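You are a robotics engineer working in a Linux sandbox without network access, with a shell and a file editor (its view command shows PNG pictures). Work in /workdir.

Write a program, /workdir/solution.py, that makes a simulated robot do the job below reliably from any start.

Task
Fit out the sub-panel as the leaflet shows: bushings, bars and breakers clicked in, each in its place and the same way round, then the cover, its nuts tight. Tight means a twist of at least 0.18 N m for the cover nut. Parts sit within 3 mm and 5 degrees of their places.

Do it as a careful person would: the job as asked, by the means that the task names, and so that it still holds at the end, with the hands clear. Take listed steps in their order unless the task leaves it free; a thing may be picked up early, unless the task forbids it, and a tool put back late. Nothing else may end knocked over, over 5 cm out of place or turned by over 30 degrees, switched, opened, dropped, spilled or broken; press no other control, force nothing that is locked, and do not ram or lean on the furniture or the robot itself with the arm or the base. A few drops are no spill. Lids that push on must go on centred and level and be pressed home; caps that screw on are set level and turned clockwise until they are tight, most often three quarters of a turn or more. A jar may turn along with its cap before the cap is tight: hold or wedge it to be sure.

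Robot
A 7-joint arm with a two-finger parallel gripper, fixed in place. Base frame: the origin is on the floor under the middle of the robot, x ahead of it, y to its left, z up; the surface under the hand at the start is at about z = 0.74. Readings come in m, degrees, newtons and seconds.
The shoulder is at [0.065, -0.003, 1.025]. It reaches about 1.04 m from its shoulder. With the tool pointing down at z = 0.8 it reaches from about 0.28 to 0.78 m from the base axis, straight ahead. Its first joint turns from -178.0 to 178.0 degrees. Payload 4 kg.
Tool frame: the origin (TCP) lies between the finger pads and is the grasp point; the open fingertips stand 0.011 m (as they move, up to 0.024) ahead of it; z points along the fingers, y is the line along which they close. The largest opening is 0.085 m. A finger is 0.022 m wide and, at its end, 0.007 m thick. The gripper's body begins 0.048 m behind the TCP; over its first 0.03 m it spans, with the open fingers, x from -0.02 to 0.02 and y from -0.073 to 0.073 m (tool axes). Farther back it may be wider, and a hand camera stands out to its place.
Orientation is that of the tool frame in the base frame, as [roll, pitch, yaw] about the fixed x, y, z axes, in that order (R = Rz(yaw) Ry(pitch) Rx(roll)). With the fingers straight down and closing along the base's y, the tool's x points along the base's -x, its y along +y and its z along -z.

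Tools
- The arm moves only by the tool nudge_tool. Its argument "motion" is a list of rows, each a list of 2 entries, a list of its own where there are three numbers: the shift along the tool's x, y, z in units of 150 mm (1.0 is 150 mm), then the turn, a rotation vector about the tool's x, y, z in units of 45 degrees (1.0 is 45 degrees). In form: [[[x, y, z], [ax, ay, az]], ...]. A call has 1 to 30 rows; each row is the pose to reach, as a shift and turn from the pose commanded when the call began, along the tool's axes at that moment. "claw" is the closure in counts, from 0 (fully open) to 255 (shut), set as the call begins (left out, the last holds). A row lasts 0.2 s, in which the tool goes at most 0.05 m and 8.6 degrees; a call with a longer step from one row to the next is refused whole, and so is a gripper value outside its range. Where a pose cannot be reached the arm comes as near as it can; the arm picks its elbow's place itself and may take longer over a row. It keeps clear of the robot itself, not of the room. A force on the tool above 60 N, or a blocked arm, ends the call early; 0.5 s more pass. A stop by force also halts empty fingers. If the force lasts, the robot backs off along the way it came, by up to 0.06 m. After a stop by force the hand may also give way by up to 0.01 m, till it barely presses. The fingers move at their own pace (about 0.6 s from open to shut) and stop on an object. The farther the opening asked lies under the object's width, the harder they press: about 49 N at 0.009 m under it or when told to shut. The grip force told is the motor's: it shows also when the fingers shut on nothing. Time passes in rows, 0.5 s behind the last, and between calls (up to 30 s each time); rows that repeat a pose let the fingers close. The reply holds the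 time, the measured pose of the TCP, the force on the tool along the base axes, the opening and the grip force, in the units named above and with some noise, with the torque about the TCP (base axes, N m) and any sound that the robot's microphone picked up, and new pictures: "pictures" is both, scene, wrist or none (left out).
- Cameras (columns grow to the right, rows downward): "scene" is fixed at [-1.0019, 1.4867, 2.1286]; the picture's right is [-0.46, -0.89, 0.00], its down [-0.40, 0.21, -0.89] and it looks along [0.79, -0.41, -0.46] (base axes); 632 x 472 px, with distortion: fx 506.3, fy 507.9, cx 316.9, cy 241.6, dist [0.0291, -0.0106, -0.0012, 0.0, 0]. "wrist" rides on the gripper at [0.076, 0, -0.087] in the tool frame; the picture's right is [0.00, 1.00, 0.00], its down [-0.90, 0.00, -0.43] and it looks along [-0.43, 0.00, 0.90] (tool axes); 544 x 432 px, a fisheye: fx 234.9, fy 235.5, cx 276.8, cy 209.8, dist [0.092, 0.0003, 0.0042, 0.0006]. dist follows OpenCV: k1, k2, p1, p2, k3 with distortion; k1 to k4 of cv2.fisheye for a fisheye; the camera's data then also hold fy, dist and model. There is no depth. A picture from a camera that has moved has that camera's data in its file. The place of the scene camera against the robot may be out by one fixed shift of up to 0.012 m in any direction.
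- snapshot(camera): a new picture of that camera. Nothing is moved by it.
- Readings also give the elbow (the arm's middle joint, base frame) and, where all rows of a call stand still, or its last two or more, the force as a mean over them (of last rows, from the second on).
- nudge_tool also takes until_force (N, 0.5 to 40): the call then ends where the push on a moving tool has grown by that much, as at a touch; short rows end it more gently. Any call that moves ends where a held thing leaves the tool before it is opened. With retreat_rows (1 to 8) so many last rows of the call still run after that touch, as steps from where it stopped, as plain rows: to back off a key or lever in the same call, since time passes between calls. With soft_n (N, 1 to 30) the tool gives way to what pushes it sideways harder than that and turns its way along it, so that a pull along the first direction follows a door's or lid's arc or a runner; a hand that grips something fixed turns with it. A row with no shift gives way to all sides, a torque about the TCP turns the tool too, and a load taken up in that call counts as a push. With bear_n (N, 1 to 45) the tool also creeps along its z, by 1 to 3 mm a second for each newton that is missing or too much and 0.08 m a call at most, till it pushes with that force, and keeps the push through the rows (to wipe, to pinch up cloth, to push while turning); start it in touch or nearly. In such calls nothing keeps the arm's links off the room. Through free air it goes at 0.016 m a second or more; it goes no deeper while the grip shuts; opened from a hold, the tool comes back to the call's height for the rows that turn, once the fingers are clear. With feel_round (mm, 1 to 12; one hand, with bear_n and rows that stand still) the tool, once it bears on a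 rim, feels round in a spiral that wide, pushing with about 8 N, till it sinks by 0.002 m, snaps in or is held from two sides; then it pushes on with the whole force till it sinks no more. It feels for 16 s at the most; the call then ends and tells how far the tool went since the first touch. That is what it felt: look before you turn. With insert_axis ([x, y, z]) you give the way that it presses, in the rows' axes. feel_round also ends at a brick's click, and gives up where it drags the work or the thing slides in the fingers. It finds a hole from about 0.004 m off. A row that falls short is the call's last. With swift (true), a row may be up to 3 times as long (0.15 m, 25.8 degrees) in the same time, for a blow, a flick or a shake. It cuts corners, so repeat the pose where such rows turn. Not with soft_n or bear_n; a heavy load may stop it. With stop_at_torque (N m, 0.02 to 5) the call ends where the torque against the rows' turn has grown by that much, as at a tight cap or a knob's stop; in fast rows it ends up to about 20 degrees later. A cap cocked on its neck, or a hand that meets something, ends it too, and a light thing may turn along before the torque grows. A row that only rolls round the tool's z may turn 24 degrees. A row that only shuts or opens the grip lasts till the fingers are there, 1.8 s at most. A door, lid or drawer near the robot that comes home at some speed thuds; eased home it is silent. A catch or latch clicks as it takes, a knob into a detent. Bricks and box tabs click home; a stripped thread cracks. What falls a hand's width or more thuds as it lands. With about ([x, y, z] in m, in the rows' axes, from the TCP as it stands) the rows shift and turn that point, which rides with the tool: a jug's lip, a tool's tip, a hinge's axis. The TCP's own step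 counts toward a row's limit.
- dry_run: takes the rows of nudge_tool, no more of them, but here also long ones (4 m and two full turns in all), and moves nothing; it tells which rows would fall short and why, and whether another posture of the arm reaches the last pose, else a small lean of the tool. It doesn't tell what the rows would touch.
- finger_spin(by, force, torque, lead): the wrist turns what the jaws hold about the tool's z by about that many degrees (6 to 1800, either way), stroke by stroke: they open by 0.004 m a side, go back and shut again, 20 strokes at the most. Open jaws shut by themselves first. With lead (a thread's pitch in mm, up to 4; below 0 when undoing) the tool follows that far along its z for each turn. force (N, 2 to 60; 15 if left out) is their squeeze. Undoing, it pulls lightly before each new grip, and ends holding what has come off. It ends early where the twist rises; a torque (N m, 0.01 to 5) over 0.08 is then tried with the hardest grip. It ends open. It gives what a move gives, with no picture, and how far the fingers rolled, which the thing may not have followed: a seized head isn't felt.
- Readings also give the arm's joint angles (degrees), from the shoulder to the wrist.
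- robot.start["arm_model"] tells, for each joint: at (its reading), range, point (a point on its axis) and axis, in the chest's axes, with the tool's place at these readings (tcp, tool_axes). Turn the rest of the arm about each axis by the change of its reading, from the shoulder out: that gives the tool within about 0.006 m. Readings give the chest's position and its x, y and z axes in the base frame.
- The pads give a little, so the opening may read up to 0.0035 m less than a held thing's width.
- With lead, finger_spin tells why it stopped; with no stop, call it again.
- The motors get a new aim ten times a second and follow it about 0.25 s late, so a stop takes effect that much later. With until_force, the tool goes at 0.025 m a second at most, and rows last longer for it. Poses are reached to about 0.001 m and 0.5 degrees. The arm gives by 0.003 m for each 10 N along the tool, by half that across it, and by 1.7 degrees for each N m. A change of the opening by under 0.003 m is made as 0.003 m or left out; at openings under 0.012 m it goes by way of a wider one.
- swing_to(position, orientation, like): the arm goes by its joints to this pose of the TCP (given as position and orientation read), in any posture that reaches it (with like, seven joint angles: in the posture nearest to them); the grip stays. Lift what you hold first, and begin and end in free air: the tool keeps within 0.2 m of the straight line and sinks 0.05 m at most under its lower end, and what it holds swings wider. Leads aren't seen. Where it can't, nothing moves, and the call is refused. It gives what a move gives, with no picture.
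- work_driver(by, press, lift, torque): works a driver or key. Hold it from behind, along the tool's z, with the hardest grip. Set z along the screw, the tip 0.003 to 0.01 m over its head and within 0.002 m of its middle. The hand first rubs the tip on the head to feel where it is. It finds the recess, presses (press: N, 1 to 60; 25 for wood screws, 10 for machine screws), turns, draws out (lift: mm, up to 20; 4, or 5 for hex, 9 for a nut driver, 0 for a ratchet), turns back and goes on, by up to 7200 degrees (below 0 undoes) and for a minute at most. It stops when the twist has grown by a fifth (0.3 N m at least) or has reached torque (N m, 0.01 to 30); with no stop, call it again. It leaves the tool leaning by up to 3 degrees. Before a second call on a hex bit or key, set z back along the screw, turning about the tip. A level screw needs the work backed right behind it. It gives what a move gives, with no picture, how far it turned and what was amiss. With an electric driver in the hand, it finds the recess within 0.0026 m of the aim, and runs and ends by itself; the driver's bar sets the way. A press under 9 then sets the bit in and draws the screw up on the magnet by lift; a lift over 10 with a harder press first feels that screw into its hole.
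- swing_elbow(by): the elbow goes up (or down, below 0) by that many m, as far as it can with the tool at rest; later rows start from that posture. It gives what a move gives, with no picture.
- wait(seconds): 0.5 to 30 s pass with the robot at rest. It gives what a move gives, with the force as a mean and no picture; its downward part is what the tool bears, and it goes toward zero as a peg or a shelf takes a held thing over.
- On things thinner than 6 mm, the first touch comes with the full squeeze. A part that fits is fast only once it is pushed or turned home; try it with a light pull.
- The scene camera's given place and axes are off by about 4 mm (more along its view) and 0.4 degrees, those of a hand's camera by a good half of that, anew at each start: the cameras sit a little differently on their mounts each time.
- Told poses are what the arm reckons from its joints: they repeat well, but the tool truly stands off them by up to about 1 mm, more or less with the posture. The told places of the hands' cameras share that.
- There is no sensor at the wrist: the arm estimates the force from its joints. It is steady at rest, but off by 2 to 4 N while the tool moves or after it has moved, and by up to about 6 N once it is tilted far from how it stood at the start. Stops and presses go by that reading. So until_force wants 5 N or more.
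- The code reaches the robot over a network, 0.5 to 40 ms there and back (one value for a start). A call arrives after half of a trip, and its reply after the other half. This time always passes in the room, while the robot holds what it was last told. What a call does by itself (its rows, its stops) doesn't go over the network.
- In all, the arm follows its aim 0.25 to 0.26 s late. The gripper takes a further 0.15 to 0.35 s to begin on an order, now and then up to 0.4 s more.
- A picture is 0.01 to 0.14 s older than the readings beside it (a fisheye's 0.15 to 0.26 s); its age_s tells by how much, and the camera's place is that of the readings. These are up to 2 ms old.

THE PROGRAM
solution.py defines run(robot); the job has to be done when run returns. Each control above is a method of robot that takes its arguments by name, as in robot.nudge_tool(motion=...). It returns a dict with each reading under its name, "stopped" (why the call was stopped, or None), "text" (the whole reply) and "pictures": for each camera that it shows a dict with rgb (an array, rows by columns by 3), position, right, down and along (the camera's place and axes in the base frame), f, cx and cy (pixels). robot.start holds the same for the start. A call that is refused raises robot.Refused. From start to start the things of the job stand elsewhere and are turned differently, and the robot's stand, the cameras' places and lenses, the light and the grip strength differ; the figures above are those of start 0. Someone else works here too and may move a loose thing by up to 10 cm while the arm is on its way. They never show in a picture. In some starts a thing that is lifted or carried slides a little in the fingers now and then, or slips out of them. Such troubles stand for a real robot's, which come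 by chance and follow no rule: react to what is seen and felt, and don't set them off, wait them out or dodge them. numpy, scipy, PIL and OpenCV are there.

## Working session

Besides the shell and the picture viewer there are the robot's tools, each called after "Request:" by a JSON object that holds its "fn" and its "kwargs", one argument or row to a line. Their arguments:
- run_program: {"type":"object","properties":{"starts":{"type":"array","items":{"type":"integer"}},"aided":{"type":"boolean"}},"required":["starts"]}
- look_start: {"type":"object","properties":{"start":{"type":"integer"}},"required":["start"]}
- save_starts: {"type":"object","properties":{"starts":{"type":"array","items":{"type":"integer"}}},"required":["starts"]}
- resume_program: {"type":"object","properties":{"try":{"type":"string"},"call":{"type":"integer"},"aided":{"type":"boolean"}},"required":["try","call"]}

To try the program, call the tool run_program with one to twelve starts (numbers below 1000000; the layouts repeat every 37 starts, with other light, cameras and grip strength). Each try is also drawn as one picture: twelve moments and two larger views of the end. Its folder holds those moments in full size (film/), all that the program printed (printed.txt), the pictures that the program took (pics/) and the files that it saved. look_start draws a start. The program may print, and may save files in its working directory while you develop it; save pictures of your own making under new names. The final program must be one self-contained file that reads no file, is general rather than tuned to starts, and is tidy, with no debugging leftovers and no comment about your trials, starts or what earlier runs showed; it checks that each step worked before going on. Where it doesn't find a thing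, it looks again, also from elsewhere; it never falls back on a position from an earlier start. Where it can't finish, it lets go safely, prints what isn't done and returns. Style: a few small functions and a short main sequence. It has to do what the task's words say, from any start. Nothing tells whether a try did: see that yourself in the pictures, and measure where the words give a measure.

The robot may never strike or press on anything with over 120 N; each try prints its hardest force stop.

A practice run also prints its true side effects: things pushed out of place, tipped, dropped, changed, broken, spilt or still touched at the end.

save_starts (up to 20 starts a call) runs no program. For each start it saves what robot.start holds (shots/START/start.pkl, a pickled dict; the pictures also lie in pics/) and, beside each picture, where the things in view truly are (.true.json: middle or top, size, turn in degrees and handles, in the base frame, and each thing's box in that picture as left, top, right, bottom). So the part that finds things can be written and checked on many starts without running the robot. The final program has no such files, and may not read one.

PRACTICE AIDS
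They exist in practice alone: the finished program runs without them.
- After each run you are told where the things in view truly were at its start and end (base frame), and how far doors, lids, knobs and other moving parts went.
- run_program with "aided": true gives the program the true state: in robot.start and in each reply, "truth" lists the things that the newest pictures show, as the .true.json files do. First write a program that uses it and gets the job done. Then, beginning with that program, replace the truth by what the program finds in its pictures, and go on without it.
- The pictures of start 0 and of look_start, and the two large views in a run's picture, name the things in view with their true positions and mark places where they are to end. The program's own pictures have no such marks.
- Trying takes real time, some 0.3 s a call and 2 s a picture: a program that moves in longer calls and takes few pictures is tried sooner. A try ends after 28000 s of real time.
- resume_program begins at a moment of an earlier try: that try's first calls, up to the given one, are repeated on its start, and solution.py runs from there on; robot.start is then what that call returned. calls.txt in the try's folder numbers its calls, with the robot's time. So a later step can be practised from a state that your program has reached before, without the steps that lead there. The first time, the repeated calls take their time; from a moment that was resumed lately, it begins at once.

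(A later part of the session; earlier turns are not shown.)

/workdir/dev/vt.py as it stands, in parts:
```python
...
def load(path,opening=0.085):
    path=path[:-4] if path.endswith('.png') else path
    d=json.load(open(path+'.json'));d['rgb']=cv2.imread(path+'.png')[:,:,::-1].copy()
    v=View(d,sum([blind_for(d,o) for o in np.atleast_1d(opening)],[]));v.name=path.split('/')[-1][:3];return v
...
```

Request:
{"fn": "run_program", "kwargs": {
  "starts": [125,103,110,111,113,116,83,86,95,101,106,109]
}}

```text
start 125: the program ran to its end; ended at 3019 s after 1362 calls; force stops 0; side effects: none; picture: runs/033_start125/film.png
truly, at the start (base frame, m): sub-panel can middle [0.711, 0.173, 0.781], turned -88.0 degrees; panel cover middle [0.713, 0.522, 0.769], turned -74.0 degrees; double breaker middle [0.608, -0.103, 0.787], turned -90.0 degrees; lighting breaker middle [0.813, -0.091, 0.752], turned -7.0 degrees; cover nut middle [0.503, 0.555, 0.753], turned -90.0 degrees; arc fault breaker middle [0.805, -0.303, 0.752], turned -112.0 degrees; outlet breaker middle [0.585, -0.305, 0.752], turned 91.0 degrees; lighting breaker middle [0.608, -0.027, 0.787], turned -90.0 degrees; cable bushing middle [0.497, -0.175, 0.759], turned -30.0 degrees; outlet breaker middle [0.715, -0.073, 0.787], turned -90.0 degrees; arc fault breaker middle [0.715, -0.177, 0.787], turned -90.0 degrees; ground bar middle [0.55, -0.11, 0.752], turned 87.0 degrees; neutral bar middle [0.6, -0.205, 0.752], turned 124.0 degrees; cable bushing middle [0.512, -0.045, 0.764], turned -90.0 degrees; cable bushing middle [0.706, -0.122, 0.76], turned -33.0 degrees; cover nut middle [0.503, 0.435, 0.753], turned -90.0 degrees
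truly, at the end (base frame, m): sub-panel can middle [0.71, 0.173, 0.781], turned -88.0 degrees; panel cover middle [0.709, 0.174, 0.821], turned -88.0 degrees; double breaker middle [0.707, 0.249, 0.793], turned -88.0 degrees; lighting breaker middle [0.711, 0.135, 0.793], turned -88.0 degrees; cover nut middle [0.62, 0.062, 0.819], turned -49.0 degrees; arc fault breaker middle [0.712, 0.084, 0.793], turned -88.0 degrees; outlet breaker middle [0.711, 0.11, 0.793], turned -88.0 degrees; lighting breaker middle [0.708, 0.211, 0.793], turned -88.0 degrees; outlet breaker middle [0.71, 0.16, 0.793], turned -89.0 degrees; arc fault breaker middle [0.709, 0.186, 0.793], turned -88.0 degrees; cover nut middle [0.613, 0.278, 0.819], turned 157.0 degrees; cover nut middle [0.799, 0.284, 0.819], turned -71.0 degrees; cover nut middle [0.806, 0.068, 0.819], turned 159.0 degrees; sub-panel leaflet middle [0.982, 0.153, 0.873], turned -90.0 degrees; breaker board middle [0.62, -0.125, 0.748], turned -90.0 degrees
Mishap: a part slipped out of the fingers.
Mishap: a part slipped out of the fingers.
Mishap: the double breaker is not where it was.
Mishap: the double breaker is not where it was.
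Mishap: the outlet breaker has shifted in the fingers.
Mishap: the arc fault breaker is not where it was.
Mishap: the arm fell short.
All parts are fitted and the nuts are tight.

start 103: the program ran to its end; ended at 2347 s after 1058 calls; force stops 0; side effects: none; picture: runs/033_start103/film.png
truly, at the start (base frame, m): sub-panel can middle [0.7, 0.108, 0.781], turned -87.0 degrees; panel cover middle [0.728, 0.425, 0.769], turned -98.0 degrees; double breaker middle [0.608, -0.153, 0.787], turned -90.0 degrees; lighting breaker middle [0.82, -0.186, 0.752], turned -2.0 degrees; cover nut middle [0.508, 0.569, 0.747], turned 88.0 degrees; arc fault breaker middle [0.715, -0.071, 0.787], turned -90.0 degrees; outlet breaker middle [0.519, -0.344, 0.756], turned -83.0 degrees; lighting breaker middle [0.608, -0.077, 0.787], turned -90.0 degrees; cable bushing middle [0.512, -0.255, 0.764], turned -90.0 degrees; outlet breaker middle [0.715, -0.123, 0.787], turned -90.0 degrees; arc fault breaker middle [0.715, -0.227, 0.787], turned -90.0 degrees; ground bar middle [0.58, -0.253, 0.756], turned -90.0 degrees; neutral bar middle [0.635, -0.253, 0.756], turned -90.0 degrees; cable bushing middle [0.493, -0.134, 0.759], turned -147.0 degrees; cable bushing middle [0.532, -0.194, 0.759], turned 148.0 degrees; cover nut middle [0.579, 0.477, 0.753], turned 171.0 degrees
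truly, at the end (base frame, m): sub-panel can middle [0.7, 0.108, 0.781], turned -86.0 degrees; panel cover middle [0.699, 0.109, 0.821], turned -86.0 degrees; double breaker middle [0.694, 0.185, 0.793], turned -86.0 degrees; lighting breaker middle [0.702, 0.07, 0.793], turned -86.0 degrees; cover nut middle [0.8, 0.007, 0.819], turned -90.0 degrees; arc fault breaker middle [0.699, 0.121, 0.793], turned -86.0 degrees; outlet breaker middle [0.704, 0.045, 0.793], turned -86.0 degrees; lighting breaker middle [0.697, 0.147, 0.793], turned -87.0 degrees; outlet breaker middle [0.7, 0.096, 0.793], turned -86.0 degrees; arc fault breaker middle [0.705, 0.02, 0.793], turned -86.0 degrees; cover nut middle [0.785, 0.222, 0.819], turned 116.0 degrees; cover nut middle [0.614, -0.005, 0.819], turned 157.0 degrees; cover nut middle [0.6, 0.21, 0.819], turned -33.0 degrees; breaker board middle [0.619, -0.175, 0.748], turned -90.0 degrees; sub-panel leaflet middle [0.98, 0.196, 0.873], turned -91.0 degrees
All parts are fitted and the nuts are tight.

start 110: the program ran to its end; ended at 2160 s after 974 calls; force stops 0; side effects: none; picture: runs/033_start110/film.png
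truly, at the start (base frame, m): sub-panel can middle [0.595, 0.107, 0.781], turned -90.0 degrees; panel cover middle [0.611, 0.424, 0.769], turned -167.0 degrees; double breaker middle [0.508, -0.153, 0.787], turned -90.0 degrees; lighting breaker middle [0.693, -0.127, 0.78], turned 11.0 degrees; cover nut middle [0.428, 0.466, 0.753], turned 20.0 degrees; arc fault breaker middle [0.615, -0.071, 0.787], turned -90.0 degrees; outlet breaker middle [0.615, -0.279, 0.787], turned -90.0 degrees; lighting breaker middle [0.508, -0.077, 0.787], turned -90.0 degrees; cable bushing middle [0.412, -0.255, 0.764], turned -90.0 degrees; outlet breaker middle [0.618, -0.343, 0.756], turned -84.0 degrees; arc fault breaker middle [0.615, -0.227, 0.787], turned -90.0 degrees; ground bar middle [0.491, -0.258, 0.752], turned 63.0 degrees; neutral bar middle [0.735, -0.241, 0.746], turned -130.0 degrees; cable bushing middle [0.412, -0.095, 0.764], turned -90.0 degrees; cable bushing middle [0.412, -0.175, 0.764], turned -90.0 degrees; cover nut middle [0.429, 0.362, 0.753], turned -74.0 degrees
truly, at the end (base frame, m): sub-panel can middle [0.594, 0.107, 0.781], turned -90.0 degrees; panel cover middle [0.593, 0.107, 0.821], turned -90.0 degrees; double breaker middle [0.594, 0.183, 0.793], turned -90.0 degrees; lighting breaker middle [0.594, 0.068, 0.793], turned -89.0 degrees; cover nut middle [0.688, -0.001, 0.819], turned -91.0 degrees; arc fault breaker middle [0.594, 0.119, 0.793], turned -90.0 degrees; outlet breaker middle [0.594, 0.094, 0.793], turned -90.0 degrees; lighting breaker middle [0.594, 0.145, 0.793], turned -90.0 degrees; outlet breaker middle [0.594, 0.043, 0.793], turned -90.0 degrees; arc fault breaker middle [0.595, 0.018, 0.793], turned -90.0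 degrees; cover nut middle [0.5, 0.214, 0.819], turned -25.0 degrees; cover nut middle [0.502, -0.002, 0.819], turned -44.0 degrees; cover nut middle [0.686, 0.215, 0.819], turned -180.0 degrees; breaker board middle [0.52, -0.175, 0.748], turned -90.0 degrees; sub-panel leaflet middle [0.897, 0.232, 0.873], turned -86.0 degrees
All parts are fitted and the nuts are tight.

start 111: the program ran to its end; ended at 2555 s after 1161 calls; force stops 0; side effects: none; picture: runs/033_start111/film.png
truly, at the start (base frame, m): sub-panel can middle [0.47, 0.509, 0.781], turned -40.0 degrees; panel cover middle [0.158, 0.751, 0.766], turned -13.0 degrees; double breaker middle [0.609, 0.251, 0.787], turned -45.0 degrees; lighting breaker middle [0.7, 0.311, 0.787], turned -45.0 degrees; cover nut middle [0.069, 0.642, 0.753], turned -45.0 degrees; arc fault breaker middle [0.626, 0.385, 0.787], turned -45.0 degrees; outlet breaker middle [0.774, 0.238, 0.787], turned -45.0 degrees; lighting breaker middle [0.555, 0.305, 0.787], turned -45.0 degrees; cable bushing middle [0.634, 0.092, 0.759], turned 156.0 degrees; outlet breaker middle [0.761, 0.082, 0.752], turned -132.0 degrees; arc fault breaker middle [0.791, 0.366, 0.752], turned -48.0 degrees; ground bar middle [0.62, 0.158, 0.752], turned -66.0 degrees; neutral bar middle [0.684, 0.209, 0.752], turned -71.0 degrees; cable bushing middle [0.709, 0.112, 0.756], turned -68.0 degrees; cable bushing middle [0.556, 0.168, 0.764], turned -45.0 degrees; cover nut middle [0.154, 0.557, 0.753], turned -45.0 degrees
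truly, at the end (base frame, m): sub-panel can middle [0.47, 0.51, 0.781], turned -40.0 degrees; panel cover middle [0.469, 0.509, 0.821], turned -40.0 degrees; double breaker middle [0.412, 0.559, 0.793], turned -40.0 degrees; lighting breaker middle [0.441, 0.534, 0.793], turned -41.0 degrees; cover nut middle [0.447, 0.65, 0.819], turned -61.0 degrees; arc fault breaker middle [0.46, 0.518, 0.793], turned -40.0 degrees; outlet breaker middle [0.48, 0.502, 0.793], turned -40.0 degrees; lighting breaker middle [0.499, 0.485, 0.793], turned -40.0 degrees; outlet breaker middle [0.519, 0.469, 0.793], turned -40.0 degrees; arc fault breaker middle [0.538, 0.453, 0.793], turned -40.0 degrees; cover nut middle [0.493, 0.369, 0.819], turned 7.0 degrees; cover nut middle [0.328, 0.508, 0.819], turned -154.0 degrees; cover nut middle [0.613, 0.512, 0.819], turned 170.0 degrees; breaker board middle [0.632, 0.244, 0.748], turned -45.0 degrees; sub-panel leaflet middle [0.633, 0.785, 0.873], turned -57.0 degrees
Mishap: a part slipped out of the fingers.
Mishap: a part slipped out of the fingers.
All parts are fitted and the nuts are tight.

start 113: the program ran to its end; ended at 2243 s after 1019 calls; force stops 0; side effects: none; picture: runs/033_start113/film.png
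truly, at the start (base frame, m): sub-panel can middle [0.488, 0.521, 0.781], turned -47.0 degrees; panel cover middle [0.195, 0.744, 0.767], turned 30.0 degrees; double breaker middle [0.609, 0.251, 0.787], turned -45.0 degrees; cover nut middle [0.069, 0.642, 0.753], turned -45.0 degrees; arc fault breaker middle [0.626, 0.385, 0.787], turned -45.0 degrees; outlet breaker middle [0.774, 0.238, 0.787], turned -45.0 degrees; lighting breaker middle [0.555, 0.305, 0.787], turned -45.0 degrees; cable bushing middle [0.613, 0.111, 0.764], turned -45.0 degrees; outlet breaker middle [0.833, 0.174, 0.752], turned -9.0 degrees; arc fault breaker middle [0.737, 0.274, 0.787], turned -45.0 degrees; ground bar middle [0.66, 0.161, 0.756], turned -45.0 degrees; neutral bar middle [0.711, 0.191, 0.752], turned 6.0 degrees; cable bushing middle [0.5, 0.224, 0.764], turned -45.0 degrees; cable bushing middle [0.557, 0.168, 0.764], turned -45.0 degrees; cover nut middle [-0.005, 0.686, 0.747], turned -64.0 degrees; cover nut middle [0.107, 0.582, 0.754], turned -117.0 degrees
truly, at the end (base frame, m): sub-panel can middle [0.488, 0.522, 0.781], turned -47.0 degrees; panel cover middle [0.489, 0.521, 0.821], turned -47.0 degrees; double breaker middle [0.436, 0.577, 0.793], turned -47.0 degrees; lighting breaker middle [0.514, 0.494, 0.793], turned -47.0 degrees; cover nut middle [0.481, 0.664, 0.819], turned 107.0 degrees; arc fault breaker middle [0.479, 0.531, 0.793], turned -47.0 degrees; outlet breaker middle [0.497, 0.513, 0.793], turned -47.0 degrees; lighting breaker middle [0.462, 0.549, 0.793], turned -47.0 degrees; outlet breaker middle [0.531, 0.476, 0.793], turned -47.0 degrees; arc fault breaker middle [0.549, 0.457, 0.793], turned -47.0 degrees; cover nut middle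 [0.346, 0.536, 0.819], turned -62.0 degrees; cover nut middle [0.63, 0.507, 0.819], turned 15.0 degrees; cover nut middle [0.494, 0.379, 0.819], turned 73.0 degrees; breaker board middle [0.633, 0.244, 0.748], turned -45.0 degrees; sub-panel leaflet middle [0.669, 0.765, 0.873], turned -38.0 degrees
All parts are fitted and the nuts are tight.

start 116: the program ran to its end; ended at 14 s after 16 calls; force stops 0; side effects: none; picture: runs/033_start116/film.png
truly, at the start (base frame, m): sub-panel can middle [0.451, 0.463, 0.781], turned -43.0 degrees; panel cover middle [0.201, 0.697, 0.769], turned 156.0 degrees; double breaker middle [0.573, 0.216, 0.787], turned -45.0 degrees; lighting breaker middle [0.665, 0.276, 0.787], turned -45.0 degrees; cover nut middle [0.029, 0.606, 0.753], turned -39.0 degrees; arc fault breaker middle [0.591, 0.349, 0.787], turned -45.0 degrees; outlet breaker middle [0.793, 0.173, 0.78], turned 129.0 degrees; lighting breaker middle [0.52, 0.27, 0.787], turned -45.0 degrees; cable bushing middle [0.55, 0.094, 0.759], turned 109.0 degrees; outlet breaker middle [0.628, 0.313, 0.787], turned -45.0 degrees; arc fault breaker middle [0.776, 0.325, 0.752], turned 37.0 degrees; ground bar middle [0.617, 0.111, 0.752], turned -54.0 degrees; neutral bar middle [0.663, 0.164, 0.756], turned -45.0 degrees; cable bushing middle [0.433, 0.186, 0.76], turned -140.0 degrees; cable bushing middle [0.53, 0.16, 0.759], turned 73.0 degrees; cover nut middle [0.122, 0.531, 0.753], turned -39.0 degrees
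truly, at the end (base frame, m): sub-panel can middle [0.451, 0.463, 0.781], turned -43.0 degrees; panel cover middle [0.201, 0.697, 0.769], turned 156.0 degrees; double breaker middle [0.573, 0.216, 0.787], turned -45.0 degrees; lighting breaker middle [0.665, 0.276, 0.787], turned -45.0 degrees; cover nut middle [0.029, 0.606, 0.753], turned -39.0 degrees; arc fault breaker middle [0.591, 0.349, 0.787], turned -45.0 degrees; outlet breaker middle [0.793, 0.173, 0.78], turned 129.0 degrees; lighting breaker middle [0.52, 0.27, 0.787], turned -45.0 degrees; cable bushing middle [0.55, 0.094, 0.759], turned 109.0 degrees; outlet breaker middle [0.628, 0.313, 0.787], turned -45.0 degrees; arc fault breaker middle [0.776, 0.325, 0.752], turned 37.0 degrees; ground bar middle [0.617, 0.111, 0.752], turned -54.0 degrees; neutral bar middle [0.663, 0.164, 0.756], turned -45.0 degrees; cable bushing middle [0.433, 0.186, 0.76], turned -140.0 degrees; cable bushing middle [0.53, 0.16, 0.759], turned 73.0 degrees; cover nut middle [0.122, 0.531, 0.753], turned -39.0 degrees
Mishap: the arm fell short.
Mishap: a call was refused (it found no way there; nothing moved).
Mishap: the arm fell short.
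Stopped: the arm fell short. Not done: bushing, bushing, bushing, ground bar, neutral bar, double breaker, lighting breaker, arc fault breaker, outlet breaker, lighting breaker, outlet breaker, arc fault breaker, cover, nut, nut, nut, nut.

start 83: the program ran to its end; ended at 3057 s after 1317 calls; force stops 0; side effects: none; picture: runs/033_start83/film.png
truly, at the start (base frame, m): sub-panel can middle [0.451, 0.47, 0.781], turned 44.0 degrees; panel cover middle [0.23, 0.678, 0.769], turned -20.0 degrees; double breaker middle [0.573, 0.216, 0.787], turned -45.0 degrees; lighting breaker middle [0.665, 0.276, 0.787], turned -45.0 degrees; cover nut middle [-0.018, 0.641, 0.747], turned -149.0 degrees; arc fault breaker middle [0.591, 0.349, 0.787], turned -45.0 degrees; outlet breaker middle [0.738, 0.202, 0.787], turned -45.0 degrees; lighting breaker middle [0.52, 0.27, 0.787], turned -45.0 degrees; cable bushing middle [0.555, 0.102, 0.759], turned 28.0 degrees; outlet breaker middle [0.628, 0.313, 0.787], turned -45.0 degrees; arc fault breaker middle [0.701, 0.239, 0.787], turned -45.0 degrees; ground bar middle [0.632, 0.115, 0.752], turned -48.0 degrees; neutral bar middle [0.663, 0.164, 0.756], turned -45.0 degrees; cable bushing middle [0.435, 0.183, 0.76], turned -142.0 degrees; cable bushing middle [0.783, 0.313, 0.753], turned 143.0 degrees; cover nut middle [0.032, 0.605, 0.753], turned -156.0 degrees
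truly, at the end (base frame, m): sub-panel can middle [0.451, 0.47, 0.781], turned 44.0 degrees; panel cover middle [0.451, 0.47, 0.821], turned 44.0 degrees; double breaker middle [0.396, 0.417, 0.793], turned 44.0 degrees; lighting breaker middle [0.423, 0.444, 0.793], turned 44.0 degrees; cover nut middle [0.593, 0.478, 0.819], turned -73.0 degrees; arc fault breaker middle [0.515, 0.532, 0.793], turned 44.0 degrees; outlet breaker middle [0.497, 0.514, 0.793], turned 44.0 degrees; lighting breaker middle [0.478, 0.496, 0.793], turned 44.0 degrees; outlet breaker middle [0.46, 0.479, 0.793], turned 44.0 degrees; arc fault breaker middle [0.442, 0.461, 0.793], turned 44.0 degrees; cover nut middle [0.437, 0.328, 0.819], turned -45.0 degrees; cover nut middle [0.464, 0.612, 0.819], turned -167.0 degrees; cover nut middle [0.308, 0.462, 0.819], turned -98.0 degrees; sub-panel leaflet middle [0.614, 0.737, 0.873], turned -58.0 degrees; panel cover board middle [0.18, 0.612, 0.749], turned -43.0 degrees; breaker board middle [0.597, 0.209, 0.748], turned -45.0 degrees
Mishap: a part slipped out of the fingers.
Mishap: a part slipped out of the fingers.
Mishap: the ground bar is not where it was.
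Mishap: a part slipped out of the fingers.
Mishap: a part slipped out of the fingers.
Mishap: a part slipped out of the fingers.
Mishap: the nut is not where it was.
All parts are fitted and the nuts are tight.

start 86: the program ran to its end; ended at 2528 s after 1105 calls; force stops 0; side effects: none; picture: runs/033_start86/film.png
truly, at the start (base frame, m): sub-panel can middle [0.613, 0.153, 0.781], turned -89.0 degrees; panel cover middle [0.589, 0.504, 0.766], turned 4.0 degrees; double breaker middle [0.719, -0.177, 0.765], turned -26.0 degrees; lighting breaker middle [0.615, -0.125, 0.787], turned -90.0 degrees; cover nut middle [0.394, 0.619, 0.747], turned 96.0 degrees; arc fault breaker middle [0.615, -0.021, 0.787], turned -90.0 degrees; outlet breaker middle [0.403, -0.32, 0.752], turned -24.0 degrees; lighting breaker middle [0.508, -0.027, 0.787], turned -90.0 degrees; cable bushing middle [0.428, -0.182, 0.759], turned 49.0 degrees; outlet breaker middle [0.541, -0.292, 0.756], turned -86.0 degrees; arc fault breaker middle [0.615, -0.177, 0.787], turned -90.0 degrees; ground bar middle [0.48, -0.203, 0.756], turned -90.0 degrees; neutral bar middle [0.533, -0.161, 0.752], turned -41.0 degrees; cable bushing middle [0.395, -0.018, 0.759], turned -99.0 degrees; cable bushing middle [0.412, -0.125, 0.764], turned -90.0 degrees; cover nut middle [0.407, 0.424, 0.753], turned -94.0 degrees
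truly, at the end (base frame, m): sub-panel can middle [0.613, 0.153, 0.781], turned -90.0 degrees; panel cover middle [0.613, 0.153, 0.821], turned -90.0 degrees; double breaker middle [0.613, 0.229, 0.793], turned -90.0 degrees; lighting breaker middle [0.613, 0.191, 0.793], turned -90.0 degrees; cover nut middle [0.52, 0.044, 0.819], turned -141.0 degrees; arc fault breaker middle [0.613, 0.064, 0.793], turned -90.0 degrees; outlet breaker middle [0.613, 0.14, 0.793], turned -90.0 degrees; lighting breaker middle [0.613, 0.115, 0.793], turned -90.0 degrees; outlet breaker middle [0.613, 0.089, 0.793], turned -90.0 degrees; arc fault breaker middle [0.613, 0.165, 0.793], turned -90.0 degrees; cover nut middle [0.52, 0.26, 0.819], turned 156.0 degrees; cover nut middle [0.706, 0.261, 0.819], turned 103.0 degrees; cover nut middle [0.706, 0.045, 0.819], turned -169.0 degrees; sub-panel leaflet middle [0.912, 0.237, 0.873], turned -104.0 degrees; breaker board middle [0.52, -0.125, 0.748], turned -90.0 degrees
Mishap: a part slipped out of the fingers.
Mishap: the bushing is not where it was.
All parts are fitted and the nuts are tight.

start 95: the program ran to its end; ended at 2498 s after 1104 calls; force stops 0; side effects: none; picture: runs/033_start95/film.png
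truly, at the start (base frame, m): sub-panel can middle [0.532, 0.127, 0.781], turned 81.0 degrees; panel cover middle [0.549, 0.501, 0.767], turned 160.0 degrees; double breaker middle [0.458, -0.153, 0.787], turned -90.0 degrees; lighting breaker middle [0.565, -0.175, 0.787], turned -90.0 degrees; cover nut middle [0.344, 0.565, 0.747], turned 119.0 degrees; arc fault breaker middle [0.565, -0.071, 0.787], turned -90.0 degrees; outlet breaker middle [0.577, -0.344, 0.756], turned -102.0 degrees; lighting breaker middle [0.458, -0.077, 0.787], turned -90.0 degrees; cable bushing middle [0.343, -0.221, 0.759], turned 21.0 degrees; outlet breaker middle [0.458, -0.366, 0.752], turned -85.0 degrees; arc fault breaker middle [0.674, -0.215, 0.752], turned -167.0 degrees; ground bar middle [0.43, -0.253, 0.756], turned -90.0 degrees; neutral bar middle [0.567, -0.238, 0.752], turned 81.0 degrees; cable bushing middle [0.373, -0.126, 0.759], turned -167.0 degrees; cable bushing middle [0.653, -0.134, 0.753], turned 11.0 degrees; cover nut middle [0.353, 0.385, 0.753], turned -90.0 degrees
truly, at the end (base frame, m): sub-panel can middle [0.532, 0.126, 0.781], turned 81.0 degrees; panel cover middle [0.533, 0.126, 0.821], turned 81.0 degrees; double breaker middle [0.52, 0.051, 0.793], turned 81.0 degrees; lighting breaker middle [0.539, 0.164, 0.793], turned 80.0 degrees; cover nut middle [0.458, 0.248, 0.819], turned 105.0 degrees; arc fault breaker middle [0.53, 0.114, 0.793], turned 80.0 degrees; outlet breaker middle [0.543, 0.189, 0.793], turned 81.0 degrees; lighting breaker middle [0.526, 0.088, 0.793], turned 80.0 degrees; outlet breaker middle [0.535, 0.138, 0.793], turned 80.0 degrees; arc fault breaker middle [0.547, 0.214, 0.793], turned 80.0 degrees; cover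 nut middle [0.607, 0.004, 0.819], turned 131.0 degrees; cover nut middle [0.642, 0.218, 0.819], turned -164.0 degrees; cover nut middle [0.423, 0.035, 0.819], turned -43.0 degrees; panel cover board middle [0.47, 0.415, 0.749], turned -90.0 degrees; sub-panel leaflet middle [0.86, 0.194, 0.873], turned -83.0 degrees; breaker board middle [0.47, -0.175, 0.748], turned -90.0 degrees
All parts are fitted and the nuts are tight.

start 101: the program ran to its end; ended at 2307 s after 1056 calls; force stops 0; side effects: none; picture: runs/033_start101/film.png
truly, at the start (base frame, m): sub-panel can middle [0.439, 0.543, 0.781], turned -46.0 degrees; panel cover middle [0.188, 0.788, 0.769], turned 22.0 degrees; double breaker middle [0.573, 0.286, 0.787], turned -45.0 degrees; lighting breaker middle [0.753, 0.411, 0.752], turned 55.0 degrees; cover nut middle [0.053, 0.689, 0.753], turned -46.0 degrees; arc fault breaker middle [0.591, 0.42, 0.787], turned -45.0 degrees; outlet breaker middle [0.738, 0.273, 0.787], turned -45.0 degrees; lighting breaker middle [0.52, 0.34, 0.787], turned -45.0 degrees; cable bushing middle [0.578, 0.146, 0.764], turned -45.0 degrees; outlet breaker middle [0.628, 0.383, 0.787], turned -45.0 degrees; arc fault breaker middle [0.701, 0.31, 0.787], turned -45.0 degrees; ground bar middle [0.627, 0.22, 0.752], turned 149.0 degrees; neutral bar middle [0.663, 0.235, 0.756], turned -45.0 degrees; cable bushing middle [0.47, 0.225, 0.759], turned 42.0 degrees; cable bushing middle [0.547, 0.193, 0.759], turned -29.0 degrees; cover nut middle [0.137, 0.603, 0.753], turned -46.0 degrees
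truly, at the end (base frame, m): sub-panel can middle [0.439, 0.544, 0.781], turned -46.0 degrees; panel cover middle [0.44, 0.543, 0.821], turned -46.0 degrees; double breaker middle [0.386, 0.598, 0.793], turned -46.0 degrees; lighting breaker middle [0.466, 0.516, 0.793], turned -46.0 degrees; cover nut middle [0.581, 0.531, 0.819], turned -117.0 degrees; arc fault breaker middle [0.501, 0.48, 0.793], turned -47.0 degrees; outlet breaker middle [0.483, 0.498, 0.793], turned -46.0 degrees; lighting breaker middle [0.413, 0.571, 0.793], turned -46.0 degrees; outlet breaker middle [0.448, 0.535, 0.793], turned -46.0 degrees; arc fault breaker middle [0.43, 0.553, 0.793], turned -46.0 degrees; cover nut middle [0.43, 0.686, 0.819], turned 101.0 degrees; cover nut middle [0.448, 0.401, 0.819], turned -3.0 degrees; cover nut middle [0.297, 0.556, 0.819], turned -160.0 degrees; breaker board middle [0.597, 0.28, 0.748], turned -45.0 degrees; sub-panel leaflet middle [0.632, 0.786, 0.873], turned -44.0 degrees
Mishap: the fingers did not close on the bushing.
Mishap: the neutral bar is not where it was.
All parts are fitted and the nuts are tight.

start 106: the program ran to its end; ended at 2638 s after 1209 calls; force stops 0; side effects: none; picture: runs/033_start106/film.png
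truly, at the start (base frame, m): sub-panel can middle [0.622, 0.184, 0.781], turned -92.0 degrees; panel cover middle [0.617, 0.551, 0.769], turned 34.0 degrees; double breaker middle [0.558, -0.103, 0.787], turned -90.0 degrees; lighting breaker middle [0.755, -0.095, 0.756], turned 0.0 degrees; cover nut middle [0.433, 0.595, 0.753], turned 111.0 degrees; arc fault breaker middle [0.665, -0.021, 0.787], turned -90.0 degrees; outlet breaker middle [0.665, -0.229, 0.787], turned -90.0 degrees; lighting breaker middle [0.558, -0.027, 0.787], turned -90.0 degrees; cable bushing middle [0.462, -0.205, 0.764], turned -90.0 degrees; outlet breaker middle [0.665, -0.073, 0.787], turned -90.0 degrees; arc fault breaker middle [0.665, -0.177, 0.787], turned -90.0 degrees; ground bar middle [0.496, -0.146, 0.752], turned -90.0 degrees; neutral bar middle [0.563, -0.164, 0.752], turned 168.0 degrees; cable bushing middle [0.514, -0.302, 0.753], turned -67.0 degrees; cable bushing middle [0.462, -0.125, 0.764], turned -90.0 degrees; cover nut middle [0.454, 0.475, 0.753], turned 30.0 degrees
truly, at the end (base frame, m): sub-panel can middle [0.62, 0.183, 0.781], turned -92.0 degrees; panel cover middle [0.619, 0.184, 0.821], turned -92.0 degrees; double breaker middle [0.622, 0.26, 0.793], turned -91.0 degrees; lighting breaker middle [0.619, 0.145, 0.793], turned -91.0 degrees; cover nut middle [0.53, 0.294, 0.819], turned 30.0 degrees; arc fault breaker middle [0.618, 0.095, 0.793], turned -92.0 degrees; outlet breaker middle [0.618, 0.12, 0.793], turned -92.0 degrees; lighting breaker middle [0.621, 0.221, 0.793], turned -92.0 degrees; outlet breaker middle [0.62, 0.171, 0.793], turned -92.0 degrees; arc fault breaker middle [0.621, 0.196, 0.793], turned -92.0 degrees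; cover nut middle [0.71, 0.073, 0.819], turned 176.0 degrees; cover nut middle [0.716, 0.289, 0.819], turned 172.0 degrees; cover nut middle [0.524, 0.078, 0.819], turned 3.0 degrees; sub-panel leaflet middle [0.963, 0.159, 0.873], turned -82.0 degrees; breaker board middle [0.57, -0.125, 0.748], turned -90.0 degrees
Mishap: the double breaker is not where it was.
Mishap: the double breaker is not where it was.
Mishap: the nut was not felt on its stud.
Mishap: the nut is not where it was.
Mishap: the nut was not felt on its stud.
All parts are fitted and the nuts are tight.

start 109: the program ran to its end; ended at 2243 s after 997 calls; force stops 0; side effects: none; picture: runs/033_start109/film.png
truly, at the start (base frame, m): sub-panel can middle [0.46, 0.398, 0.781], turned -46.0 degrees; panel cover middle [0.152, 0.659, 0.769], turned -63.0 degrees; double breaker middle [0.567, 0.141, 0.787], turned -45.0 degrees; lighting breaker middle [0.699, 0.164, 0.787], turned -176.0 degrees; cover nut middle [0.041, 0.548, 0.753], turned -41.0 degrees; arc fault breaker middle [0.585, 0.274, 0.787], turned -45.0 degrees; outlet breaker middle [0.671, -0.032, 0.756], turned -45.0 degrees; lighting breaker middle [0.513, 0.195, 0.787], turned -45.0 degrees; cable bushing middle [0.57, 0.001, 0.764], turned -45.0 degrees; outlet breaker middle [0.622, 0.237, 0.787], turned -45.0 degrees; arc fault breaker middle [0.724, 0.288, 0.752], turned -43.0 degrees; ground bar middle [0.617, 0.05, 0.756], turned -45.0 degrees; neutral bar middle [0.779, 0.204, 0.746], turned 159.0 degrees; cable bushing middle [0.458, 0.115, 0.764], turned -45.0 degrees; cable bushing middle [0.514, 0.058, 0.764], turned -45.0 degrees; cover nut middle [0.131, 0.469, 0.753], turned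 -41.0 degrees
truly, at the end (base frame, m): sub-panel can middle [0.46, 0.398, 0.781], turned -46.0 degrees; panel cover middle [0.459, 0.398, 0.821], turned -46.0 degrees; double breaker middle [0.406, 0.453, 0.793], turned -45.0 degrees; lighting breaker middle [0.433, 0.426, 0.793], turned -46.0 degrees; cover nut middle [0.601, 0.386, 0.819], turned -150.0 degrees; arc fault breaker middle [0.451, 0.407, 0.793], turned -46.0 degrees; outlet breaker middle [0.504, 0.353, 0.793], turned -46.0 degrees; lighting breaker middle [0.486, 0.371, 0.793], turned -46.0 degrees; outlet breaker middle [0.468, 0.389, 0.793], turned -46.0 degrees; arc fault breaker middle [0.521, 0.335, 0.793], turned -46.0 degrees; cover nut middle [0.451, 0.541, 0.819], turned -171.0 degrees; cover nut middle [0.468, 0.256, 0.819], turned 45.0 degrees; cover nut middle [0.318, 0.411, 0.819], turned 9.0 degrees; breaker board middle [0.591, 0.134, 0.748], turned -45.0 degrees; sub-panel leaflet middle [0.642, 0.618, 0.873], turned -38.0 degrees
Mishap: the hand met something on its way down.
All parts are fitted and the nuts are tight.
```

```bash
cd /workdir; cat runs/033_start116/calls.txt | tr '\n' ';'; ls runs/033_start116/pics; cat runs/033_start116/pics/000_wrist.json | tr -d '\n ' | cut -c1-220; echo; python3 - <<'E'
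import json,glob,numpy as np
for f in sorted(glob.glob('/workdir/runs/03[03]_start*/pics/000_wrist.json')+glob.glob('/workdir/runs/028_start*/pics/000_wrist.json')):
    d=json.load(open(f));print(f.split('/')[3][9:],np.round(d['position'],2),end=' | ')
E
ls shots | tr '\n' ' '
```

```text
1 1.2 s nudge_tool;2 2.6 s nudge_tool;3 3.3 s nudge_tool;4 4.7 s nudge_tool;5 5.4 s nudge_tool;6 6.1 s nudge_tool;7 7.4 s nudge_tool;8 8.2 s nudge_tool;9 8.9 s nudge_tool;10 10.2 s nudge_tool;11 10.9 s nudge_tool;12 11.7 s nudge_tool;13 13.0 s nudge_tool;14 13.7 s nudge_tool;15 14.4 s nudge_tool;000_scene.json
000_scene.png
000_wrist.json
000_wrist.png
{"position":[-0.0717,0.3761,1.169],"right":[0.0009,1.0,-0.0],"down":[0.903,-0.0008,0.4296],"along":[0.4296,-0.0004,-0.903],"f":234.9,"cx":276.8,"cy":209.8,"fy":235.5,"dist":[0.092,0.0003,0.0042,0.0006],"model":"fisheye",

25 [0.34 0.1  1.18] | 26 [0.39 0.27 1.12] | 27 [0.19 0.37 1.12] | 28 [0.27 0.31 1.16] | 29 [ 0.47 -0.03  1.08] | 30 [0.38 0.07 1.14] | 31 [0.4  0.26 1.17] | 32 [0.28 0.29 1.09] | 33 [0.37 0.1  1.18] | 34 [-0.07  0.46  1.12] | 35 [0.03 0.45 1.15] | 36 [ 0.45 -0.    1.12] | 63 [0.35 0.18 1.09] | 66 [ 0.42 -0.23  1.13] | 71 [-0.01  0.46  1.11] | 72 [0.38 0.06 1.18] | 73 [ 0.38 -0.05  1.14] | 82 [0.19 0.37 1.13] | 85 [0.38 0.09 1.13] | 88 [0.37 0.3  1.13] | 91 [ 0.38 -0.01  1.12] | 94 [0.26 0.38 1.13] | 97 [-0.07  0.38  1.15] | 98 [0.38 0.02 1.15] | 101 [0.37 0.1  1.18] | 103 [ 0.47 -0.03  1.09] | 106 [0.33 0.14 1.15] | 109 [0.36 0.16 1.16] | 110 [0.38 0.01 1.15] | 111 [0.21 0.36 1.14] | 113 [0.13 0.47 1.09] | 116 [-0.07  0.38  1.17] | 125 [0.35 0.18 1.12] | 83 [0.38 0.03 1.12] | 86 [0.29 0.28 1.16] | 95 [0.35 0.21 1.16] | 0 1 10 11 12 13 14 15 16 17 18 19 2 20 21 22 23 24 3 4 5 6 7 8 9 
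```

Request:
{"fn": "save_starts", "kwargs": {
  "starts": [116]
}}

```text
shots/116: start.pkl, pics/000_scene.true.json, pics/000_wrist.true.json
```

View /workdir/runs/033_start116/film.png

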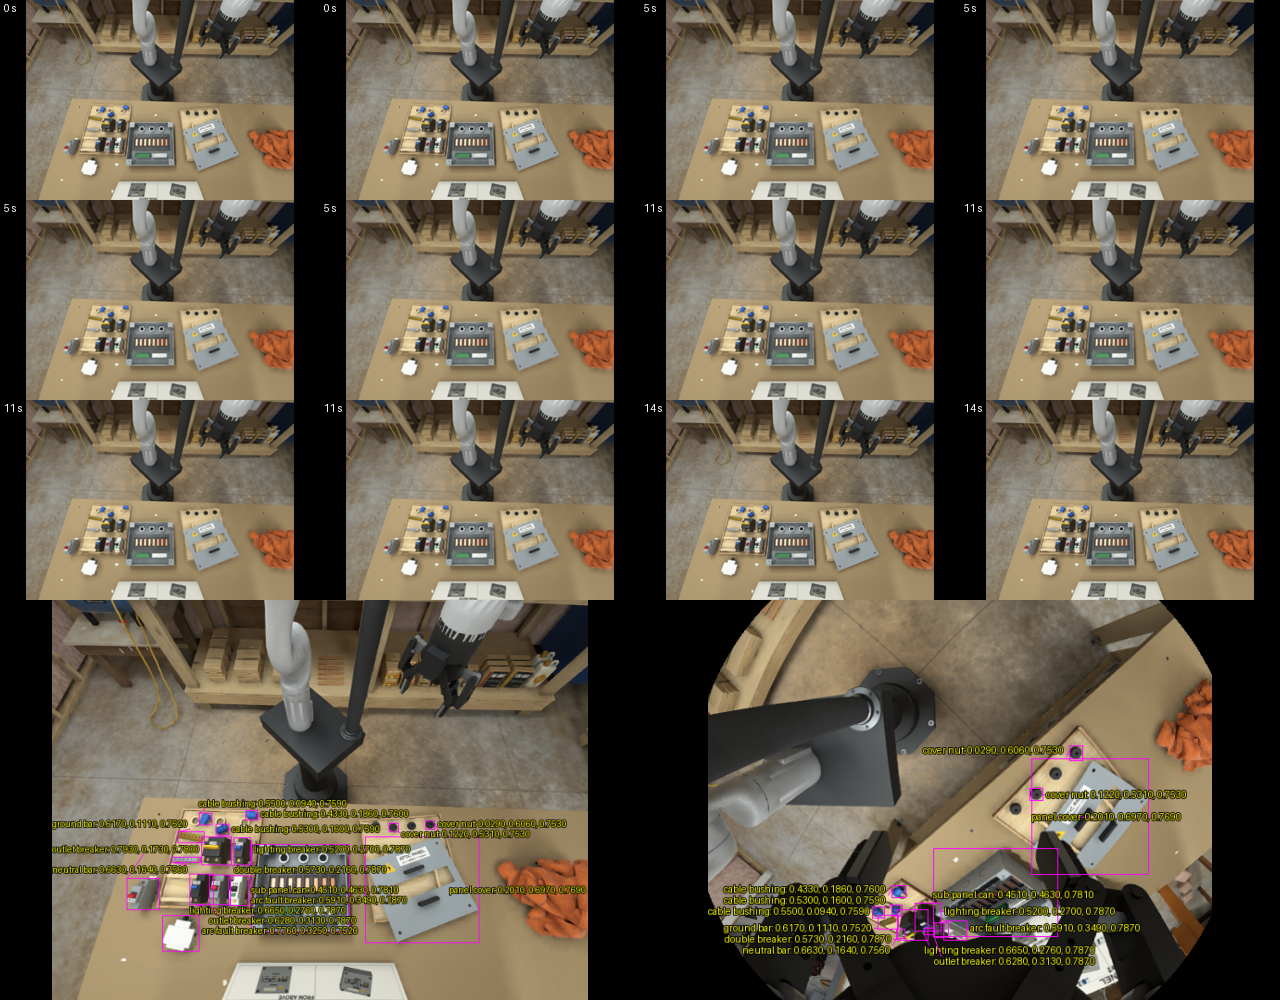

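```bash
cd /workdir && cmp solution.py tmp/solution_033.py && echo same && wc -l solution.py && cat runs/033_start116/printed.txt && cat runs/033_start116/calls.txt | head -20 && grep -n "def overview" -A60 src/g_world.py && grep -n "def stand_back" -A25 src/g_world.py
```

```text
same
2165 solution.py
Mishap: the arm fell short.
Mishap: a call was refused (it found no way there; nothing moved).
Mishap: the arm fell short.
Stopped: the arm fell short. Not done: bushing, bushing, bushing, ground bar, neutral bar, double breaker, lighting breaker, arc fault breaker, outlet breaker, lighting breaker, outlet breaker, arc fault breaker, cover, nut, nut, nut, nut.
1 1.2 s nudge_tool
2 2.6 s nudge_tool
3 3.3 s nudge_tool
4 4.7 s nudge_tool
5 5.4 s nudge_tool
6 6.1 s nudge_tool
7 7.4 s nudge_tool
8 8.2 s nudge_tool
9 8.9 s nudge_tool
10 10.2 s nudge_tool
11 10.9 s nudge_tool
12 11.7 s nudge_tool
13 13.0 s nudge_tool
14 13.7 s nudge_tool
15 14.4 s nudge_tool
207:    def overview(self):
208-        """Views of the whole bench, from other places each time."""
209-        arm, views = self.arm, []
210-        arm.follow([within_reach(shift(z=max(1.12 - arm.pose[2, 3], 0)) @ arm.pose)])
211-        for side in np.array([85, 50, 15, -20, -45]) + 8 * next(self.overviews):
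212-            eye, target = SHOULDER + 0.54 * heading(side) + 0.195 * Z, SHOULDER + 0.66 * heading(side) - 0.285 * Z
213-            with suppress(Trouble):
214-                arm.swing(aimed(eye, target, side + 180))
215-                views.append(self.look()[0])
216-        return views
217-
218-    def survey(self):
219-        """Find the can, set the camera right on it, and find all the rest."""
220-        self.things, View.mount = [], np.eye(4)
221-        views, middle = self.overview(), np.array([0.4, 0.25, BENCH_Z])
222-        self.can = self.need("can", views, middle, 0.75)
223-        self.need("leaflet", views, middle, 0.75)
224-        close = self.look_at(self.can.centre, 6, 0.22, self.can)
225-        calibrate(self.can, views + close)
226-        share = fit(self.can, close, reaches=(2,), slack=SLIDING)
227-        note("mount", off(View.mount, np.eye(4)), share, self.can.pose[:3, 3] * 1000)  #dbg
228-        if share < 0.3:
229-            raise Trouble("the can does not stand as it first seemed to")
230-        cover = self.need("cover", views, middle, 0.75).centre
231-        parts = np.median([thing.centre for thing in discover(BREAKERS, views, self.things, middle, 0.75)] or [middle], 0)
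232-        close = self.look_at(parts, 7, 0.29)
233-        for kinds in (BREAKERS, SMALL_PARTS):
234-            self.add(kinds, close, parts, 0.33)
235-        self.need("parts board", views + close, parts, 0.33)
236-        close = self.look_at(cover - 0.08 * unit(cover - SHOULDER), 3, 0.3)
237-        self.add(["cover board"], views + close, cover, 0.3)
238-        self.add(NUTS, close, cover, 0.35)
239-        self.bench = footprints(self.things)
240-        self.leads = {kind: self.areas(kind)[:1] for kind in self.missing()}
241-        return True
242-
243-    def find_can(self):
244-        """Look for the can around the place where it was."""
245-        views, others, panel = self.look_at(self.can.centre, 4, 0.3, self.can), self.others(self.can, *self.fitted), self.panel()
246-        guesses = [panel] + Survey(views, others, panel.centre, 0.35, 0.01).guesses("can", np.eye(4), 2)
247-        guesses = [Thing("can", on_bench(guess.pose) @ turn(Z, flip), panel.shape) for guess in guesses for flip in (0, 180)]
248-        shares = {guess: fit(guess, views, others, (8, 5, 3, 2), SLIDING)
249-                  for guess in guesses if gap(guess.pose, panel.pose)[1] < 90}
250-        note("  find can", list(shares.values()))  #dbg
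251-        if max(shares.values()) > 0.18:
252-            self.place_can(max(shares, key=shares.get).pose)
253-
254-    def areas(self, kind=None):
255-        """The boards and the can, beginning where that kind of part is laid out."""
256-        order = ("parts board", "can", "cover board")[::-1 if kind in ("cover", "nut") else 1]
257-        return [thing for area in order for thing in self.things if thing.kind == area]
258-
259-    def refresh(self, views):
260-        """Follow the can and the boards where the views show that they have been pushed a little."""
261-        for area in self.areas():
262-            whole, others = self.panel() if area is self.can else area, self.others(area, *self.fitted)
263-            if sum(len(visible_edges(whole, view, others)[0]) for view in views) < 300:
264-                continue
265-            share = fit(Thing(area.kind, whole.pose, whole.shape), views, others, (2,), (1e-3, 1e-3, 1e-6, 1e-3, 1e-3, 0.2))
266-            steps = lattice(*[(-0.018, 0, 0.018)] * 2, [0]) if share < 0.45 else np.zeros((1, 3))
267-            guesses = [Thing(area.kind, shift(*step) @ whole.pose, whole.shape) for step in steps]
95:    def stand_back(self):
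96-        """Go to an easy posture, high above the bench, from wherever the arm has got to."""
97-        note("  stand back", self.arm.reading["joint angles"])  #dbg
98-        with suppress(Trouble):
99-            self.climb(1.0 - self.arm.aim[2, 3])
100-        side = np.degrees(np.arctan2(*(self.arm.pose[:3, 3] - SHOULDER)[1::-1]))
101-        self.arm.swing(shift(*SHOULDER) @ turn(Z, side) @ shift(0.5, 0, 0) @ turn(Z, 180) @ DOWN)
102-
103-    def lowered(self, way):
104-        """The way, brought down as far as there is room, so that a load has not far to fall."""
105-        terrain = Terrain(self.others() + [Thing("cover", self.can.pose @ shift(z=0.07))])
106-        points = carry(np.array(way), self.outline()[0])
107-        spare = np.maximum((points[..., 2] - terrain.grown[-1].take(terrain.cells(points))).min(1) - 0.006, 0)
108-        steps = np.arange(len(way))
109-        spare = (ndimage.minimum_filter1d(spare, 3, mode="nearest") + 0.03 * abs(steps - steps[:, None])).min(1)
110-        return [shift(z=-down) @ pose for down, pose in zip(spare, way)]
111-
112-    def travel(self, goal):
113-        """Go up, and across to stand above the goal; nearer to the robot if something is in the way."""
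114-        arm, terrain = self.arm, self.terrain()
115-        if not self.held:
116-            self.rise()
117-        if arm.straighten() > 0.17 and not self.held:
118-            self.stand_back()
119-        ends = [self.raised(arm.aim), self.raised(goal)]
120-        for back in (0, 0.04, 0.08, 0.15):
```

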